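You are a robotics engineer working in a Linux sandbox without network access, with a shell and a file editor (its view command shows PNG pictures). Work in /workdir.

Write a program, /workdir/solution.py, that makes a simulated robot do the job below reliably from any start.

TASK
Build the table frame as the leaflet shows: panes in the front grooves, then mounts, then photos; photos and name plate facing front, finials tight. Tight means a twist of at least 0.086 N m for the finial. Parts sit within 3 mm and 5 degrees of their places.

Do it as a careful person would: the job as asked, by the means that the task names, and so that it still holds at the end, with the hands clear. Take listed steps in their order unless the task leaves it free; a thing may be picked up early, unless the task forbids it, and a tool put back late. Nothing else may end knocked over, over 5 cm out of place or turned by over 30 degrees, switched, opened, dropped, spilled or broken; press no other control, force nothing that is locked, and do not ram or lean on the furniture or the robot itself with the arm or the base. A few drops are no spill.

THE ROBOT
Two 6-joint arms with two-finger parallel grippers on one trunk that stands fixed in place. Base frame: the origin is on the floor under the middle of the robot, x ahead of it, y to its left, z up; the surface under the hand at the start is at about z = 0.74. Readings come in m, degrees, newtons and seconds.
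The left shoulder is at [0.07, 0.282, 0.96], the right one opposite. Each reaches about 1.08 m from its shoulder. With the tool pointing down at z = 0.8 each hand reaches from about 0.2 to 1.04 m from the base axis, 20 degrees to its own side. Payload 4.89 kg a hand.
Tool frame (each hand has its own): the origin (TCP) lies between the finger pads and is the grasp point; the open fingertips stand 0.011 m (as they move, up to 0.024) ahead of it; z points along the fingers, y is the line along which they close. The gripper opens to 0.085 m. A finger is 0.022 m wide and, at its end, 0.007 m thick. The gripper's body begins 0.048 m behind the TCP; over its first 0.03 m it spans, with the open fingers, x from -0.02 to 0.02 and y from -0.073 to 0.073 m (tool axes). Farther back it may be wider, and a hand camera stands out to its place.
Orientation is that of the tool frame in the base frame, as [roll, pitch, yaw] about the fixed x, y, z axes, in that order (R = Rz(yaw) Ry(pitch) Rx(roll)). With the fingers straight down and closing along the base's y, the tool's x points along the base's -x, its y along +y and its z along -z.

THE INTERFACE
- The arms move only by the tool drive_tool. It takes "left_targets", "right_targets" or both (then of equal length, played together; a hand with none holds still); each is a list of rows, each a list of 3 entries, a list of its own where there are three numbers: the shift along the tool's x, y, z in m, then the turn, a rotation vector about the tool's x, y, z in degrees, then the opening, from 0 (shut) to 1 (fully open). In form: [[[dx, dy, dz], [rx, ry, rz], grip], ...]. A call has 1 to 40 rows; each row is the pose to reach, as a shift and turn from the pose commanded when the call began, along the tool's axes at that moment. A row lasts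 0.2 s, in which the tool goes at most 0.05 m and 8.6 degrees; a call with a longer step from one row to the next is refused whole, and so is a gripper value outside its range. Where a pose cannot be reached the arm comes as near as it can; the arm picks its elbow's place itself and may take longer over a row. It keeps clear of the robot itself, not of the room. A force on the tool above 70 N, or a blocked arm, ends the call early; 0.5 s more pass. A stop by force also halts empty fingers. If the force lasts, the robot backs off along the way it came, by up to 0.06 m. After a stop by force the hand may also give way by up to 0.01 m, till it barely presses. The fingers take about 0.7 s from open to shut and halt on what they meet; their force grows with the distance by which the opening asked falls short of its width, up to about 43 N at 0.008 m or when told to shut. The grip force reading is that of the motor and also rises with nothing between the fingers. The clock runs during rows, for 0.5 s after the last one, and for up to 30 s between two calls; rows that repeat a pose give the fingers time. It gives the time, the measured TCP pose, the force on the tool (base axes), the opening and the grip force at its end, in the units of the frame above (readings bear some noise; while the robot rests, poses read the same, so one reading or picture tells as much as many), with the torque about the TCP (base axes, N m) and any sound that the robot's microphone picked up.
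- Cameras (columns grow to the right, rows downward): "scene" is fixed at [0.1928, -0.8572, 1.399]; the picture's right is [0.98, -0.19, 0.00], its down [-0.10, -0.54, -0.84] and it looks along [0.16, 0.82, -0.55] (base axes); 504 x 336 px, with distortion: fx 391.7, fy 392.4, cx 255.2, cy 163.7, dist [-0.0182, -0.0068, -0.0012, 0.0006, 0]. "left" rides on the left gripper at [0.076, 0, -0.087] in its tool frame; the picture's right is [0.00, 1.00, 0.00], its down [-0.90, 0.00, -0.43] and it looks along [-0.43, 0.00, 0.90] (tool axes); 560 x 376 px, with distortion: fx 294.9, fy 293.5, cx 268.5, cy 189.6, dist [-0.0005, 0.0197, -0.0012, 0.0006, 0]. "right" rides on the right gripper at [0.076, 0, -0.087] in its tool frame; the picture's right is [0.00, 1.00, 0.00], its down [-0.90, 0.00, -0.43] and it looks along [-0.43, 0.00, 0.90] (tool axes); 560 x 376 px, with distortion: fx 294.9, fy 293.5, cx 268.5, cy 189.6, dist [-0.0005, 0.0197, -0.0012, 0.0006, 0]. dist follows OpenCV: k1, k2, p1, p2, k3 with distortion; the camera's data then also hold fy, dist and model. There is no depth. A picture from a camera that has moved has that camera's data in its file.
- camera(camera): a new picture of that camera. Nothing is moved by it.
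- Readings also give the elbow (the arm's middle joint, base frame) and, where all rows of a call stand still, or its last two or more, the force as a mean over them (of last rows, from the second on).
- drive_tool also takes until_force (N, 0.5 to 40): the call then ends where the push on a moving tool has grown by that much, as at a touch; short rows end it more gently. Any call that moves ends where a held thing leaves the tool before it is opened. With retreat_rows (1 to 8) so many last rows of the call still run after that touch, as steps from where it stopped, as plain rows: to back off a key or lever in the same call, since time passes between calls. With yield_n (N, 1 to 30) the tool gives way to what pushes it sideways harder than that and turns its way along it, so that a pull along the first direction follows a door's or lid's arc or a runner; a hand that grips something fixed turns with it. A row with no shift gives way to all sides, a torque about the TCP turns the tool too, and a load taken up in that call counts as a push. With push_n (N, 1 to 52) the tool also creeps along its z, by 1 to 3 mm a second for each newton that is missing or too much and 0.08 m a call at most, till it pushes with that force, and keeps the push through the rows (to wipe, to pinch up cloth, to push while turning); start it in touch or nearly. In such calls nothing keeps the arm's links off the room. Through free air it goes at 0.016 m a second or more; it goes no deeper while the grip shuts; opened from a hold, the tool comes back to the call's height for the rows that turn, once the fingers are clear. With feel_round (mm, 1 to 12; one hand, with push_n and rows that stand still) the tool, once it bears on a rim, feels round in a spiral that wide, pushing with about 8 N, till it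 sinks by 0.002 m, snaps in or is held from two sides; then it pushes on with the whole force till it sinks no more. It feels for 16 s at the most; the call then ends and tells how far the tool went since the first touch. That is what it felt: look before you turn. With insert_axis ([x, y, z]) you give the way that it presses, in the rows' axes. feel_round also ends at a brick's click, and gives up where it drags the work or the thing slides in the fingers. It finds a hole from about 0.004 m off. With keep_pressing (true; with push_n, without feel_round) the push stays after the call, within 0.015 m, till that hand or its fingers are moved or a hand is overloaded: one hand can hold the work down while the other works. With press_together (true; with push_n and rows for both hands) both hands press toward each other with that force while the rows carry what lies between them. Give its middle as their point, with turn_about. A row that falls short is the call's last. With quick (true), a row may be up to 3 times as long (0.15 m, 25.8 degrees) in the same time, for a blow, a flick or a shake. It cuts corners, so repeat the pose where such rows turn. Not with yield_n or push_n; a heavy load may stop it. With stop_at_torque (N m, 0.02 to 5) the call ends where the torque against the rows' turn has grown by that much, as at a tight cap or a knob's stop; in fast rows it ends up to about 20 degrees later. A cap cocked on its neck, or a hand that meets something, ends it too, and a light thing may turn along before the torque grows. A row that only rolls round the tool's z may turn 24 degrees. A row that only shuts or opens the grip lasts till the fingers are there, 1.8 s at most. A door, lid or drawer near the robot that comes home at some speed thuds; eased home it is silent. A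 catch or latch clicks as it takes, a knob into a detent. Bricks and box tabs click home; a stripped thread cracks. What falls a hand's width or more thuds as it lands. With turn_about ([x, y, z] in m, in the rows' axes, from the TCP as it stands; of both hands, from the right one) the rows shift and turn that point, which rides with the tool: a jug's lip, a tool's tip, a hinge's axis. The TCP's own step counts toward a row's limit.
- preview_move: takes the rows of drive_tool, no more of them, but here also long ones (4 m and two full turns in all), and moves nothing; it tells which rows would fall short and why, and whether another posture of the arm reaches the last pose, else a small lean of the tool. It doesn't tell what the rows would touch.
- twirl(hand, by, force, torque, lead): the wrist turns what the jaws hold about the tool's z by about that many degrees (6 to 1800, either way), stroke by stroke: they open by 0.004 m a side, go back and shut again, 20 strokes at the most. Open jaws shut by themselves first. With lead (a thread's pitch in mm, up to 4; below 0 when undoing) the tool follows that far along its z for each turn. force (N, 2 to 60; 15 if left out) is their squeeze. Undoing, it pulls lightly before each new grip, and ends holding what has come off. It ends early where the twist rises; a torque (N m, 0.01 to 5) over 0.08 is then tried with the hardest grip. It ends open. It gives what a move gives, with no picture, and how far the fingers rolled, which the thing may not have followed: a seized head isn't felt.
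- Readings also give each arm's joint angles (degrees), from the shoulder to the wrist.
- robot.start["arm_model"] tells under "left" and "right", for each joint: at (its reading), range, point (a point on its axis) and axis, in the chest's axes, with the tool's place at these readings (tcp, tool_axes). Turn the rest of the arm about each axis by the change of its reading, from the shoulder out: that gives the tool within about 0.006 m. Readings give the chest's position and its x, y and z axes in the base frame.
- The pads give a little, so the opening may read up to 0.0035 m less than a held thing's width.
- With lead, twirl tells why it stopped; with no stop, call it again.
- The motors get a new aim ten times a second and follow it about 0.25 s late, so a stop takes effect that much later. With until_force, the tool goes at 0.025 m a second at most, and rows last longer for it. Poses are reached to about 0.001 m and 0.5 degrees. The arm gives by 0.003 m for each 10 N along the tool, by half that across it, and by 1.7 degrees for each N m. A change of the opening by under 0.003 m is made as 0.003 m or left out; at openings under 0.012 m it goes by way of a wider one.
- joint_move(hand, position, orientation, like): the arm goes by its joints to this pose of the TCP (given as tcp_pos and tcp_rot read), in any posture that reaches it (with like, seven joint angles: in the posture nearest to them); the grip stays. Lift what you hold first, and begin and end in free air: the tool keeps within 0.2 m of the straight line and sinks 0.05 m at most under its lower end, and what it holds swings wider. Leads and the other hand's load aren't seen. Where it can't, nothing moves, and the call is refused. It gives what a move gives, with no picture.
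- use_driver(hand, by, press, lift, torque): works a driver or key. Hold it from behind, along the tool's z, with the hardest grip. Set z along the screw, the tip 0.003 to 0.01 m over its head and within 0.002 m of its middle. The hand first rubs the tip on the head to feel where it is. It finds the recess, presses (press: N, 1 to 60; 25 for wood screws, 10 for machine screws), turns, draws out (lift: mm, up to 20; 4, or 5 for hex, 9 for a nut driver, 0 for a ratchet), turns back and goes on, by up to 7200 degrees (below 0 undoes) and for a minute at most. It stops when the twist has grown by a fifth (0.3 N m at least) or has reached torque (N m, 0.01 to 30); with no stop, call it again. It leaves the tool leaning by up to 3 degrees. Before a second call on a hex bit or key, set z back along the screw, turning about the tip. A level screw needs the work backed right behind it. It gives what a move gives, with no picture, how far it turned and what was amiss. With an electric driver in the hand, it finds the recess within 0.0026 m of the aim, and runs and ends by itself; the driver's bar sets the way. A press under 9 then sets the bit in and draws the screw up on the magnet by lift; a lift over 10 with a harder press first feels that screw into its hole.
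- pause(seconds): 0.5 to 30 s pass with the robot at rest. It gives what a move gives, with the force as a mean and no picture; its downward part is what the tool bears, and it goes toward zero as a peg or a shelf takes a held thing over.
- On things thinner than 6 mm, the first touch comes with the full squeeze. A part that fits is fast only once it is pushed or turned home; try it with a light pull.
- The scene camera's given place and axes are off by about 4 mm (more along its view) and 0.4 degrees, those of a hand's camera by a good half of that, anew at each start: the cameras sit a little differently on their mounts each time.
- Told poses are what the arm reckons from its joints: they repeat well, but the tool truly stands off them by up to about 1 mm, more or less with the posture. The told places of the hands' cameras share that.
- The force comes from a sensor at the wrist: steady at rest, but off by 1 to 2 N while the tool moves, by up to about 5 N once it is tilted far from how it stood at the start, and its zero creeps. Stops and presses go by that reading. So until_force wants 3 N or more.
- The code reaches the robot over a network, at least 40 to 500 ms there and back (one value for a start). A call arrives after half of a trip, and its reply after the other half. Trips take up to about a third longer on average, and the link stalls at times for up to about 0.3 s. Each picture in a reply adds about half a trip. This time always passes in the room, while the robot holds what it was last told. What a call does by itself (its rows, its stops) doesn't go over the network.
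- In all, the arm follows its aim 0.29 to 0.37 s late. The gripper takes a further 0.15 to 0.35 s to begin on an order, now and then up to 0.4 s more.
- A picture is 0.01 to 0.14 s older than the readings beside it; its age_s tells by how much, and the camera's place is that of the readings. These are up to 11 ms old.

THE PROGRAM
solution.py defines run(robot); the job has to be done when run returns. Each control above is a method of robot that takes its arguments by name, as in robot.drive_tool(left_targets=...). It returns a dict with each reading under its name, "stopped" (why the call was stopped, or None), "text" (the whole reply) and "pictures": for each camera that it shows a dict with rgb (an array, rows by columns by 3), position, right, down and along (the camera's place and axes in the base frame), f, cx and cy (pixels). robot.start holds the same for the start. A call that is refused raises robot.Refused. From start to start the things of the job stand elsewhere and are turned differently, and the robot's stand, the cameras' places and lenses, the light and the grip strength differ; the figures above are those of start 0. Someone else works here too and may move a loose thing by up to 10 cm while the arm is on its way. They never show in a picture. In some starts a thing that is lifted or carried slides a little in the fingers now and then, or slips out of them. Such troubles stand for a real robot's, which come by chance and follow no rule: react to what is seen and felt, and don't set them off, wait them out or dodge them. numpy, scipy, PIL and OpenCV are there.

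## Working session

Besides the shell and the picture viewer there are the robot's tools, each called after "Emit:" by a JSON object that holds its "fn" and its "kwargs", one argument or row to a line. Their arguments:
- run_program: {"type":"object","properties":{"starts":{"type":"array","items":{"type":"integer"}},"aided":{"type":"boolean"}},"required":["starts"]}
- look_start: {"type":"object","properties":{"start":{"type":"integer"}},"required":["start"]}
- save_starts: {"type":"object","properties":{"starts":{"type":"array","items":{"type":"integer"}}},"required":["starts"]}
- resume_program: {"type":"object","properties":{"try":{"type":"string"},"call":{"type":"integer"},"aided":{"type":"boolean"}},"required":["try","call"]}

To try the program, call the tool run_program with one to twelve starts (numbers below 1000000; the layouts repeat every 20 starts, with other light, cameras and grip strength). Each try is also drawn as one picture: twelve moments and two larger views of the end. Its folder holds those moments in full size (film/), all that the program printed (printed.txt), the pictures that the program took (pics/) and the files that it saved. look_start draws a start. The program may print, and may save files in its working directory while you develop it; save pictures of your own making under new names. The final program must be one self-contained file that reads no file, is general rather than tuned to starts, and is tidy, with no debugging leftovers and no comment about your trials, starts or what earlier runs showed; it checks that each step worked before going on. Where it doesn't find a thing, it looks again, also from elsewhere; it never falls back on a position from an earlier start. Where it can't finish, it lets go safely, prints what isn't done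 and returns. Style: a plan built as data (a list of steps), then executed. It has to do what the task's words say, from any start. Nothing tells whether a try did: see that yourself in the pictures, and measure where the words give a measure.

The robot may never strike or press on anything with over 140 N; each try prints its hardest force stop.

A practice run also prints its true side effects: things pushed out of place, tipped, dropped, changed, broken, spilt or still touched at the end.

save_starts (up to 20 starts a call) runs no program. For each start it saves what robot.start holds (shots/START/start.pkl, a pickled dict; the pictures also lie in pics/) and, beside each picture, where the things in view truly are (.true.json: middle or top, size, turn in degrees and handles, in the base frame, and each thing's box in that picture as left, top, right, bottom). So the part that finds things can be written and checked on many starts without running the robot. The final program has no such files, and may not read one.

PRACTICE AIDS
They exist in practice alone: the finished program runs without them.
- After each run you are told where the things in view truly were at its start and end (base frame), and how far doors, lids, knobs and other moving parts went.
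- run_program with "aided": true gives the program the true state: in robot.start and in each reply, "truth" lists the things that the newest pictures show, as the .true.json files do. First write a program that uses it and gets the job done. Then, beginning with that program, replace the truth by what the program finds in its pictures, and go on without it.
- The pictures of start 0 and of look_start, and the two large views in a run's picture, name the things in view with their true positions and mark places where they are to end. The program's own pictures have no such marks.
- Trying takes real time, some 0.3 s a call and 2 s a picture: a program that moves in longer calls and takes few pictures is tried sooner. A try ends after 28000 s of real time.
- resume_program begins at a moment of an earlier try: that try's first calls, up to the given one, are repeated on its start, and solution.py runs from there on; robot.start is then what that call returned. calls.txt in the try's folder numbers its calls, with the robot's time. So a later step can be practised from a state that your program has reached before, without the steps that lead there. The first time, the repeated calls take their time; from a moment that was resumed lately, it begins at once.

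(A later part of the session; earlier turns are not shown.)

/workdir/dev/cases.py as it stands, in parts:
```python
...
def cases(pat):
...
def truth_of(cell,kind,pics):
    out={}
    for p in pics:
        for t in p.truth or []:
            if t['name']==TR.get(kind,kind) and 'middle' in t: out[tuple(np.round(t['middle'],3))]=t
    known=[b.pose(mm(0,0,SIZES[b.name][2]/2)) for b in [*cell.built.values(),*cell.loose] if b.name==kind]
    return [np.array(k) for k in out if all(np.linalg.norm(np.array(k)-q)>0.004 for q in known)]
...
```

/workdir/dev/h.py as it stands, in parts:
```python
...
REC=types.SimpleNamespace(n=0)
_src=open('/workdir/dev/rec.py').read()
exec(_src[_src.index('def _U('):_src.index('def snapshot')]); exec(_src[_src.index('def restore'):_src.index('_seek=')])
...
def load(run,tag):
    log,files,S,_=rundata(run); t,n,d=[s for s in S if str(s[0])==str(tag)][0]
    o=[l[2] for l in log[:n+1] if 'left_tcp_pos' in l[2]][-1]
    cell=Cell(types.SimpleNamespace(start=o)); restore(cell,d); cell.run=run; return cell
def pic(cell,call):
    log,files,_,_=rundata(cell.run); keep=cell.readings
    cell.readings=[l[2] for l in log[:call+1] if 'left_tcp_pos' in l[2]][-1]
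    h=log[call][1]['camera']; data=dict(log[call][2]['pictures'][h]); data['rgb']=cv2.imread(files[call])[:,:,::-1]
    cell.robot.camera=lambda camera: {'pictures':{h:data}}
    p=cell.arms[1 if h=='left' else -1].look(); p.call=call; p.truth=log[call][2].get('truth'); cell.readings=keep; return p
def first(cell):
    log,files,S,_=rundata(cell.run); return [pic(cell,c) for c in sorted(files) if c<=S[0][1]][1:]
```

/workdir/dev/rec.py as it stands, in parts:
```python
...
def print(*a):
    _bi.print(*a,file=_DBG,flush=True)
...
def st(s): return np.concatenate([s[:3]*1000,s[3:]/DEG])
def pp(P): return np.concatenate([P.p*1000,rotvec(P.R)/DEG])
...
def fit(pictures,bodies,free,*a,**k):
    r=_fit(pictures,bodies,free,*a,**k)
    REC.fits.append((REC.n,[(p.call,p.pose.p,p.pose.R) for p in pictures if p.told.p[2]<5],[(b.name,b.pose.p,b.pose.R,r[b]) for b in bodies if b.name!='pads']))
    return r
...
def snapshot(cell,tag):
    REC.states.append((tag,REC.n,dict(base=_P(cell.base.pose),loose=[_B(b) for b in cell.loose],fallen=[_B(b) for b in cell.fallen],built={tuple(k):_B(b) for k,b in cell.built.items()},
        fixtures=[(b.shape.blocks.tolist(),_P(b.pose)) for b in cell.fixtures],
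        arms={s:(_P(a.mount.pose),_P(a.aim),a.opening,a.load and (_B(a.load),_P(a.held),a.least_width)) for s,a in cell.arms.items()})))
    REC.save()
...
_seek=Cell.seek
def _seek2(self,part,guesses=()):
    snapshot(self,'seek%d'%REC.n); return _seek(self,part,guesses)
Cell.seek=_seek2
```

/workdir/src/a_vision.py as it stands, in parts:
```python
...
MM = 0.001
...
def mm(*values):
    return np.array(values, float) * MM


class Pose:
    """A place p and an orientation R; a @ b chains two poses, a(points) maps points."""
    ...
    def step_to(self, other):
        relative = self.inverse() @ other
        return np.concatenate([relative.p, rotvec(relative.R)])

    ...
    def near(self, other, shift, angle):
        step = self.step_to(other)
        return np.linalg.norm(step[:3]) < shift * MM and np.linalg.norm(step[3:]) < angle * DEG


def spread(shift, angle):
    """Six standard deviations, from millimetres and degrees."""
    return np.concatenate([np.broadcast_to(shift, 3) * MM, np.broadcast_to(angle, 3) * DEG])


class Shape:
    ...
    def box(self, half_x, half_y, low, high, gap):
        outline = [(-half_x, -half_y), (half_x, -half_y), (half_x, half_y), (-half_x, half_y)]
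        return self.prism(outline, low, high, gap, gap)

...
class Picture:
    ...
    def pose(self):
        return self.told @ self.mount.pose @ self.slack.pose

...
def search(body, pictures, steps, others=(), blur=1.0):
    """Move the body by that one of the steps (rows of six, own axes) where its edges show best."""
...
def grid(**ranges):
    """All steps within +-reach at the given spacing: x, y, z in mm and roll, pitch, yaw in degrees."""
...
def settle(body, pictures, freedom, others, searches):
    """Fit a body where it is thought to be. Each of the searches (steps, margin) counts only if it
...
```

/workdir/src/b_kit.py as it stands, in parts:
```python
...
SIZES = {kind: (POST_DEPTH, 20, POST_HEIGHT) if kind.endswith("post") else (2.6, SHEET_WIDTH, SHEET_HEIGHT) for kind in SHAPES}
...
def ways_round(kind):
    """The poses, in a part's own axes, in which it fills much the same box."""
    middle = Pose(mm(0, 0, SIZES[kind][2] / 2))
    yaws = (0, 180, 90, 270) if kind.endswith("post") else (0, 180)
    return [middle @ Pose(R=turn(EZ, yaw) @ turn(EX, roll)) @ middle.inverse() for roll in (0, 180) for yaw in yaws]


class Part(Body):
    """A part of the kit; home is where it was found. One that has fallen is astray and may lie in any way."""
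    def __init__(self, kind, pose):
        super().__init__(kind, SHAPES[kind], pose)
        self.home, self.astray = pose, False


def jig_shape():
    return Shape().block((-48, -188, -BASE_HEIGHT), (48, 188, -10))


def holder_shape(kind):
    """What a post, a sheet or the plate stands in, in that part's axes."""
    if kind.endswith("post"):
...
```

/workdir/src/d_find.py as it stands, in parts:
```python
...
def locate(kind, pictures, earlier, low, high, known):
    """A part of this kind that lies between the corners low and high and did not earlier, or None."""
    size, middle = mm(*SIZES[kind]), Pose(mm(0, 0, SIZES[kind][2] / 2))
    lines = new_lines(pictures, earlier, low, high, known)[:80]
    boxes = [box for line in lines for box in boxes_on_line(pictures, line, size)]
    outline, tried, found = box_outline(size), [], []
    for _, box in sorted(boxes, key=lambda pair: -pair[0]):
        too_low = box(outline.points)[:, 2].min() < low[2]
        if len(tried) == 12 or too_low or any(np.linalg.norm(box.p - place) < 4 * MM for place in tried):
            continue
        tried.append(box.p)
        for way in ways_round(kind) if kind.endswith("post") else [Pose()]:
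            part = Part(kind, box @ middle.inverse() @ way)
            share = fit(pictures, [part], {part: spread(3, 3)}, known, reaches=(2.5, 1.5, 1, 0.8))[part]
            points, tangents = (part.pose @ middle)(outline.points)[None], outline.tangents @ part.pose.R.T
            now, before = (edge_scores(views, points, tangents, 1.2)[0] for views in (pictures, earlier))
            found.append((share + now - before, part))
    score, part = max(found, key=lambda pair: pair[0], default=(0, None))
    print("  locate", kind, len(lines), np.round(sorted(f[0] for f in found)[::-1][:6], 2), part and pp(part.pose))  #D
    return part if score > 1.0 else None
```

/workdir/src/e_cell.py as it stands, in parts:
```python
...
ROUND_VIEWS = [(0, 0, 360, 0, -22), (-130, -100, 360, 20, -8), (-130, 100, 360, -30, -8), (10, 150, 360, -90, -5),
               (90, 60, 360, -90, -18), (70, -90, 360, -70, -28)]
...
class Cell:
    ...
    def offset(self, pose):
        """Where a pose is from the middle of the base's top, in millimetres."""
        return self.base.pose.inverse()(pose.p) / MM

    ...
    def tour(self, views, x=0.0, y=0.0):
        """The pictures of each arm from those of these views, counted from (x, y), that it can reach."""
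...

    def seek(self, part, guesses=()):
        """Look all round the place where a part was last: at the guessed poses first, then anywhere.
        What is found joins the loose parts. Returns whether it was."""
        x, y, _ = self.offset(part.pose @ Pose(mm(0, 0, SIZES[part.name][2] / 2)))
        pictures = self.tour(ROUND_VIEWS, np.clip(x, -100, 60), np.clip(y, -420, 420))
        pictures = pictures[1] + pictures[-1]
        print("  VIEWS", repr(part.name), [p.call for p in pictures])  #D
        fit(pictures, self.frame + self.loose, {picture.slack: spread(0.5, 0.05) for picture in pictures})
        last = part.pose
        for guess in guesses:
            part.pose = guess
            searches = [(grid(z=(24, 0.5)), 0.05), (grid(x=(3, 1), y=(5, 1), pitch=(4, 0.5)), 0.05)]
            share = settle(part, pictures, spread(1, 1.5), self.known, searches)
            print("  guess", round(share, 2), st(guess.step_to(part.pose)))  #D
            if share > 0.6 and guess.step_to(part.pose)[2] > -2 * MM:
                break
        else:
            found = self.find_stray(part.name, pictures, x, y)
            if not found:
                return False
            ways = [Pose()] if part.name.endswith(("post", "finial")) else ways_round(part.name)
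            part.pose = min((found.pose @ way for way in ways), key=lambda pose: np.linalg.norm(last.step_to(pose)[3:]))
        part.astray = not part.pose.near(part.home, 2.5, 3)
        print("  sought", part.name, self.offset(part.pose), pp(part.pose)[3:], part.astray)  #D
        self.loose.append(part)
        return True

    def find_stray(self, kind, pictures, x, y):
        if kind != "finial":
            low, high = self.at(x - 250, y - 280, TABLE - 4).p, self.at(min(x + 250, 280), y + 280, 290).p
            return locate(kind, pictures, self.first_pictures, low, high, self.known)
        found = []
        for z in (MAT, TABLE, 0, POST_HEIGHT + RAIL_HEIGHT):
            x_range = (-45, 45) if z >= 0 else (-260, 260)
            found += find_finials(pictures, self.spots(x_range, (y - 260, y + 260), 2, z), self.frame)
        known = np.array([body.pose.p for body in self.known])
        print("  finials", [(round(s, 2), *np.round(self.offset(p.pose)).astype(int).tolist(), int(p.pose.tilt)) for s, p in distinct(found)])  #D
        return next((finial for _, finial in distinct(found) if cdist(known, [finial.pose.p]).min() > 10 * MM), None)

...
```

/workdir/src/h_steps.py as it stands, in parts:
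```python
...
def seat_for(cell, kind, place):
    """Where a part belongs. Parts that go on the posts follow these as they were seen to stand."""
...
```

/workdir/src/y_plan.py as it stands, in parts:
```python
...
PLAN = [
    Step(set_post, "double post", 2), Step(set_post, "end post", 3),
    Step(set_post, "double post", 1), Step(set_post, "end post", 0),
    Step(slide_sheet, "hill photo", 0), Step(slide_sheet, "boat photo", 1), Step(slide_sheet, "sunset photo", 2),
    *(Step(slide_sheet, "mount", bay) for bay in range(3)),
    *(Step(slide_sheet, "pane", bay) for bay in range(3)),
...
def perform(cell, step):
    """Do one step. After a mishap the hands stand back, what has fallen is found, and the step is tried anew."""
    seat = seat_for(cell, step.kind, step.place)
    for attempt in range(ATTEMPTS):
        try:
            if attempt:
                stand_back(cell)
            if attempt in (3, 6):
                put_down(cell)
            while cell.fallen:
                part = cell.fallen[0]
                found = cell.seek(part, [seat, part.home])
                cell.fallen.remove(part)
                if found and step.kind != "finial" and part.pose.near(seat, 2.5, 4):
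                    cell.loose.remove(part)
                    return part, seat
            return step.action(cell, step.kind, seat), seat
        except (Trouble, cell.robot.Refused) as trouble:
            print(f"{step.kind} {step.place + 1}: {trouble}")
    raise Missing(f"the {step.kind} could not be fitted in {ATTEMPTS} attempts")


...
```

```bash
cd /workdir; python3 - <<'E'
def sub(p,a,b):
    s=open(p).read(); assert a in s,(p,a); open(p,'w').write(s.replace(a,b))
sub('dev/cases.py',"'middle' in t: out[tuple(np.round(t['middle'],3))]","'centre' in t: out[tuple(np.round(t['centre'],3))]")
sub('src/b_kit.py','''        self.home, self.astray = pose, False
''','''        self.home, self.astray = pose, False

    @property
    def middle(self):
        return self.pose(mm(0, 0, SIZES[self.name][2] / 2))

    def encloses(self, point):
        return (np.abs((point - self.middle) @ self.pose.R) < mm(*SIZES[self.name]) / 2 + 1.5 * MM).all()
''')
sub('src/d_find.py','''        if len(tried) == 12 or too_low or any(np.linalg.norm(box.p - place) < 4 * MM for place in tried):
''','''        taken = any(body.encloses(box.p) for body in known if isinstance(body, Part))
        if len(tried) == 12 or too_low or taken or any(np.linalg.norm(box.p - place) < 4 * MM for place in tried):
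''')
s=open('src/e_cell.py').read()
a=s.index('    def seek('); b=s.index('    def find_stray')
s=s[:a]+'''    def seek(self, part, seat=None):
        """Look all round the place where a part was last. If found, it joins the loose parts; returns whether it was."""
        x, y, _ = self.offset(Pose(part.middle))
        pictures = self.tour(ROUND_VIEWS, np.clip(x, -100, 60), np.clip(y, -420, 420))
        pictures = pictures[1] + pictures[-1]
        print("  VIEWS", repr(part.name), [p.call for p in pictures])  #D
        fit(pictures, self.frame + self.loose, {picture.slack: spread(0.5, 0.05) for picture in pictures})
        found = self.find_upright(part, pictures, seat) or self.find_stray(part.name, pictures, x, y)
        if found:
            ways = [Pose()] if part.name.endswith(("post", "finial")) else ways_round(part.name)
            part.pose = min((found.pose @ way for way in ways), key=lambda pose: np.linalg.norm(part.pose.step_to(pose)[3:]))
            part.astray = not part.pose.near(part.home, 2.5, 3)
            print("  sought", part.name, self.offset(part.pose), pp(part.pose)[3:], part.astray)  #D
            self.loose.append(part)
        return bool(found)

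    def find_upright(self, part, pictures, seat):
        """The part, if it has fallen straight down: into its seat, or back to where it came from."""
        guesses = [(part.home, grid(x=(3, 1), y=(5, 1), pitch=(4, 0.5)))]
        if seat and np.linalg.norm((part.pose.p - seat.p)[:2]) < 30 * MM:
            guesses.insert(0, (seat, grid()))
        for guess, sideways in guesses:
            found = Part(part.name, guess)
            share = settle(found, pictures, spread(1, 1.5), self.known, [(grid(z=(24, 0.5)), 0.05), (sideways, 0.05)])
            print("  guess", round(share, 2), st(guess.step_to(found.pose)))  #D
            if share > 0.6 and guess.step_to(found.pose)[2] > -2 * MM:
                return found
        return None

'''+s[b:]
open('src/e_cell.py','w').write(s)
sub('src/y_plan.py','cell.seek(part, [seat, part.home])','cell.seek(part, seat)')
sub('dev/rec.py','''def _seek2(self,part,guesses=()):
    snapshot(self,'seek%d'%REC.n); return _seek(self,part,guesses)''','''def _seek2(self,part,seat=None):
    snapshot(self,'seek%d'%REC.n); return _seek(self,part,seat)''')
E
cat > dev/t29.py <<'E'
exec(open('/workdir/dev/cases.py').read().split("if __name__")[0])
exec(open('/workdir/src/h_steps.py').read()); 
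import builtins
last=None
for run,tag,kind,calls in cases(sys.argv[1]):
    if len(sys.argv)>2 and not re.search(sys.argv[2],run+tag+kind): continue
    cell=load(run,tag)
    if not cell.fallen: continue
    if last!=run: F=first(cell); last=run
    cell.first_pictures=F
    P=[pic(cell,c) for c in calls]; part=cell.fallen[0]
    step=[s for s in PLAN if s.kind==kind and (s.kind,s.place) not in cell.built]
    seat=seat_for(cell,kind,step[0].place) if step else None
    T=truth_of(cell,kind,P)
    cell.tour=lambda *a: {1:P,-1:[]}
    out=[]; print=lambda *a: out.append(' '.join(str(x) for x in a))
    t=time.time(); ok=cell.seek(part,seat); print=builtins.print
    err=min([np.linalg.norm(x-part.middle)*1000 for x in T],default=-1)
    print(run[4:],tag,kind,'OK' if ok and 0<=err<3 else 'BAD' if ok else 'MISS',round(err,1),[cell.offset(Pose(t)).round().astype(int).tolist() for t in T][:2],'g',[o.split()[1] for o in out if 'guess' in o],[re.search(r'\[.*?\]',o).group(0) for o in out if 'locate' in o],round(time.time()-t),flush=True)
    for p in F: p.slopes.clear()
E
(python3 dev/t29.py '01[34]_start1[0267]' > /tmp/a.txt 2>&1 &  python3 dev/t29.py '014_start[12]*' 'start(18|19|2)' > /tmp/b.txt 2>&1; wait); cat /tmp/a.txt /tmp/b.txt
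```

```text
Still running in the background as job /tmp/bash_jobs.1000/c6cab9197254 (pid 4951).
```

```bash
cat /tmp/bash_jobs.1000/c6cab9197254/stdout /tmp/bash_jobs.1000/c6cab9197254/stderr | sed "s/'//g"
```

```text
start10 seek387 mount OK 1.4 [[103, 245, 35]] g [0.86] [] 3
start12 seek671 finial BAD -1 [] g [0.18] [] 7
start16 seek67 double post OK 2.4 [[-29, -81, 10]] g [0.2] [[1.02 1.02 0.99 0.99 0.96 0.96]] 56
start16 seek150 end post OK 1.0 [[-104, -180, -6]] g [0.21] [[1.19 1.13 1.1  1.06 1.04 1.02]] 20
start16 seek248 end post OK 0.9 [[0, 152, 63]] g [0.84] [] 3
start16 seek275 hill photo OK 0.4 [[-74, -222, -10]] g [0.28] [[1.55 1.05 0.89 0.85 0.85 0.8 ]] 28
start16 seek444 mount OK 0.7 [[34, -236, -11]] g [0.27] [[1.39 1.07 0.96 0.88 0.79 0.78]] 12
start16 seek521 pane OK 1.7 [[-36, 92, 10]] g [0.2] [[1.23 1.16 1.14 1.09 1.08 1.07]] 37
start16 seek673 name plate OK 0.7 [[-51, 4, -7]] g [0.51, 0.35] [[1.56 1.22 1.14 0.85 0.84 0.81]] 23
start16 seek738 name plate BAD 410.0 [[-26, 386, -29]] g [0.91] [] 1
start17 seek67 double post OK 0.8 [[-26, -163, 83]] g [0.21] [[1.21 1.21 1.14 1.14 1.09 1.09]] 44
start17 seek159 end post OK 1.1 [[-145, -250, 53]] g [0.78] [] 2
start17 seek236 end post OK 0.7 [[0, 152, 63]] g [0.85] [] 4
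start17 seek262 hill photo OK 0.5 [[-45, -372, 33]] g [0.84] [] 2
start17 seek288 hill photo OK 0.3 [[-45, -374, 33]] g [0.85] [] 2
start17 seek413 mount OK 1.1 [[98, -345, 14]] g [0.21] [[1.08 1.08 0.96 0.96 0.92 0.81]] 12
start17 seek521 pane BAD 247.9 [[-42, 124, 4]] g [0.25] [[1.15 1.13 1.12 1.1  0.73 0.67]] 36
start17 seek552 pane BAD 83.7 [[-42, 124, 3]] g [0.48, 0.34] [[1.18 1.13 1.03 0.98 0.97 0.9 ]] 39
start18 seek67 double post OK 1.0 [[-18, -138, 83]] g [0.15, 0.19] [[1.15 1.15 1.09 1.09 0.78 0.78]] 46
start18 seek101 double post OK 0.8 [[-18, -139, 83]] g [0.19] [[1.05 1.05 0.95 0.95 0.83 0.83]] 18
start18 seek183 end post OK 0.8 [[-233, -239, -2], [-234, -239, -2]] g [0.22] [[1.2  1.15 1.12 1.12 1.08 1.08]] 20
start18 seek207 end post OK 1.0 [[-236, -238, -1]] g [0.21] [[1.15 1.08 1.05 1.04 1.03 0.99]] 24
start18 seek237 end post OK 1.2 [[-75, 489, -32]] g [0.0] [[1.21 1.2  1.15 1.12 1.1  1.09]] 23
start18 seek260 end post OK 1.0 [[-83, 490, -32]] g [0.0] [[1.21 1.21 1.17 1.16 1.15 1.14]] 25
start18 seek361 end post OK 0.9 [[0, 152, 63]] g [0.77] [] 2
start18 seek388 hill photo OK 1.5 [[18, -341, 8]] g [0.26] [[1.31 1.29 0.98 0.97 0.94 0.93]] 29
start18 seek523 mount OK 0.5 [[99, 239, 34]] g [0.78] [] 2
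start18 seek550 mount OK 0.4 [[100, 239, 33], [133, -261, -29]] g [0.26] [[1.46 1.45 0.93 0.91 0.89 0.87]] 15
start18 seek605 mount OK 0.3 [[100, 239, 33], [133, -261, -29]] g [0.5, 0.27] [[1.25 1.25 1.22 1.19 1.   1.  ]] 33
start19 seek67 double post OK 1.2 [[-17, -129, 83]] g [0.15, 0.18] [[1.19 1.19 1.12 1.12 0.91 0.91]] 46
start19 seek162 end post OK 1.3 [[-160, -245, 63]] g [0.44] [[1.2  1.13 1.08 0.98 0.96 0.92]] 15
start19 seek255 end post OK 0.5 [[-11, 158, 77], [-159, -245, 63]] g [0.25, 0.12] [[1.09 0.96 0.91 0.9  0.9  0.86]] 18
start19 seek342 hill photo OK 1.4 [[-13, -224, 32]] g [0.3] [[1.02 1.01 1.   0.9  0.81 0.76]] 26
start19 seek499 mount OK 0.3 [[120, -251, -19]] g [0.29] [[1.46 1.08 1.03 0.94 0.91 0.83]] 13
start19 seek546 mount BAD 290.2 [[120, -251, -19]] g [0.66] [] 5
start19 seek631 pane BAD 550.5 [[-48, 274, -11]] g [0.18] [[1.24 1.21 1.2  1.07 1.07 1.04]] 28
start19 seek667 pane BAD 328.0 [[-48, 274, -11]] g [0.42] [[1.49 1.48 1.29 1.28 1.07 1.04]] 34
start2 seek67 double post OK 1.0 [[-23, -140, 83]] g [0.1, 0.16] [[1.16 1.16 1.11 1.11 1.02 1.02]] 36
start2 seek103 double post BAD 4.3 [[1, -92, 10]] g [0.15] [[1.08 1.08 1.05 1.05 1.01 1.01]] 41
start2 seek187 end post OK 1.1 [[-145, -250, 53]] g [0.84] [] 2
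start2 seek263 end post MISS 41.3 [[-145, 255, 53]] g [0.46] [[0.91 0.78 0.69 0.67 0.65 0.65]] 17
start2 seek311 end post MISS 209.6 [[112, 178, -11]] g [0.17, 0.11] [[0.96 0.95 0.92 0.9  0.89 0.89]] 22
start2 seek516 hill photo OK 1.0 [[23, -285, -19]] g [0.24] [[1.49 1.48 1.47 0.88 0.88 0.84]] 26
start2 seek547 hill photo OK 0.6 [[23, -284, -19]] g [0.14] [[1.57 1.13 1.03 0.78 0.76 0.75]] 11
start2 seek710 mount OK 0.4 [[130, -113, -29]] g [0.28] [[1.49 1.48 1.28 1.14 1.01 1.  ]] 11
start2 seek787 pane BAD 282.0 [[-46, 102, 21]] g [0.21] [[1.36 1.17 0.97 0.95 0.94 0.9 ]] 31
```

```bash
cd /workdir; wc -l src/*.py; ls dev runs; cat dev/mk.sh dev/final.sh
```

```text
  441 src/a_vision.py
  169 src/b_kit.py
  176 src/c_arm.py
  272 src/d_find.py
  199 src/e_cell.py
  246 src/f_handle.py
  157 src/g_recover.py
  116 src/h_steps.py
   50 src/y_plan.py
   14 src/z_run.py
 1840 total
dev:
bundle.py
cases.py
dbg.sh
drop.py
e1.py
e10.py
e2.py
e3.py
e4.py
e5.py
e6.py
e7.py
e8.py
e9.py
final.sh
geo.py
h.py
mk.sh
rec.py
replay.py
short.py
show.py
slips.py
src_v1
t1.py
t10.py
t11.py
t12.py
t13.py
t14.py
t15.py
t16.py
t17.py
t18.py
t19.py
t2.py
t20.py
t21.py
t22.py
t23.py
t24.py
t25.py
t26.py
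t27.py
t28.py
t29.py
t3.py
t4.py
t5.py
t6.py
t7.py
t8.py
t9.py
view.py
vt.py
xlib.py

runs:
002_start0
003_start0
004_start0
005_start0
005_start11
005_start2
005_start4
006_start0
007_start0
008_start0
008_start1
008_start11
008_start4
009_start4
010_start4
011_start0
011_start4
011_start5
011_start7
011_start9
012_start2
012_start3
012_start6
012_start8
013_start1
013_start10
013_start12
013_start13
013_start14
013_start3
014_start15
014_start16
014_start17
014_start18
014_start19
014_start2
#!/bin/bash
cd /workdir; cat src/[a-y]_*.py dev/rec.py > solution.py
if [ -n "$2" ]; then python3 - "$2" "$3" >> solution.py <<'P'
import sys,pickle,glob
S=pickle.load(open(glob.glob('/workdir/runs/%s*'%sys.argv[1])[0]+'/states.pkl','rb'))
t,n,d=[s for s in S if str(s[0])==sys.argv[2]][0]
print('STATE=',repr(d)); print('TAG=',repr(t)); print('resume at call',n,file=sys.stderr)
P
else echo "STATE=None" >> solution.py; fi
cat dev/$1.py >> solution.py
#!/bin/bash
cd /workdir; cat src/0_head.py src/[a-z]_*.py 2>/dev/null | grep -v '#D$' > solution.py; python3 -m py_compile solution.py; wc solution.py; python3 -m pyflakes solution.py 2>/dev/null
```

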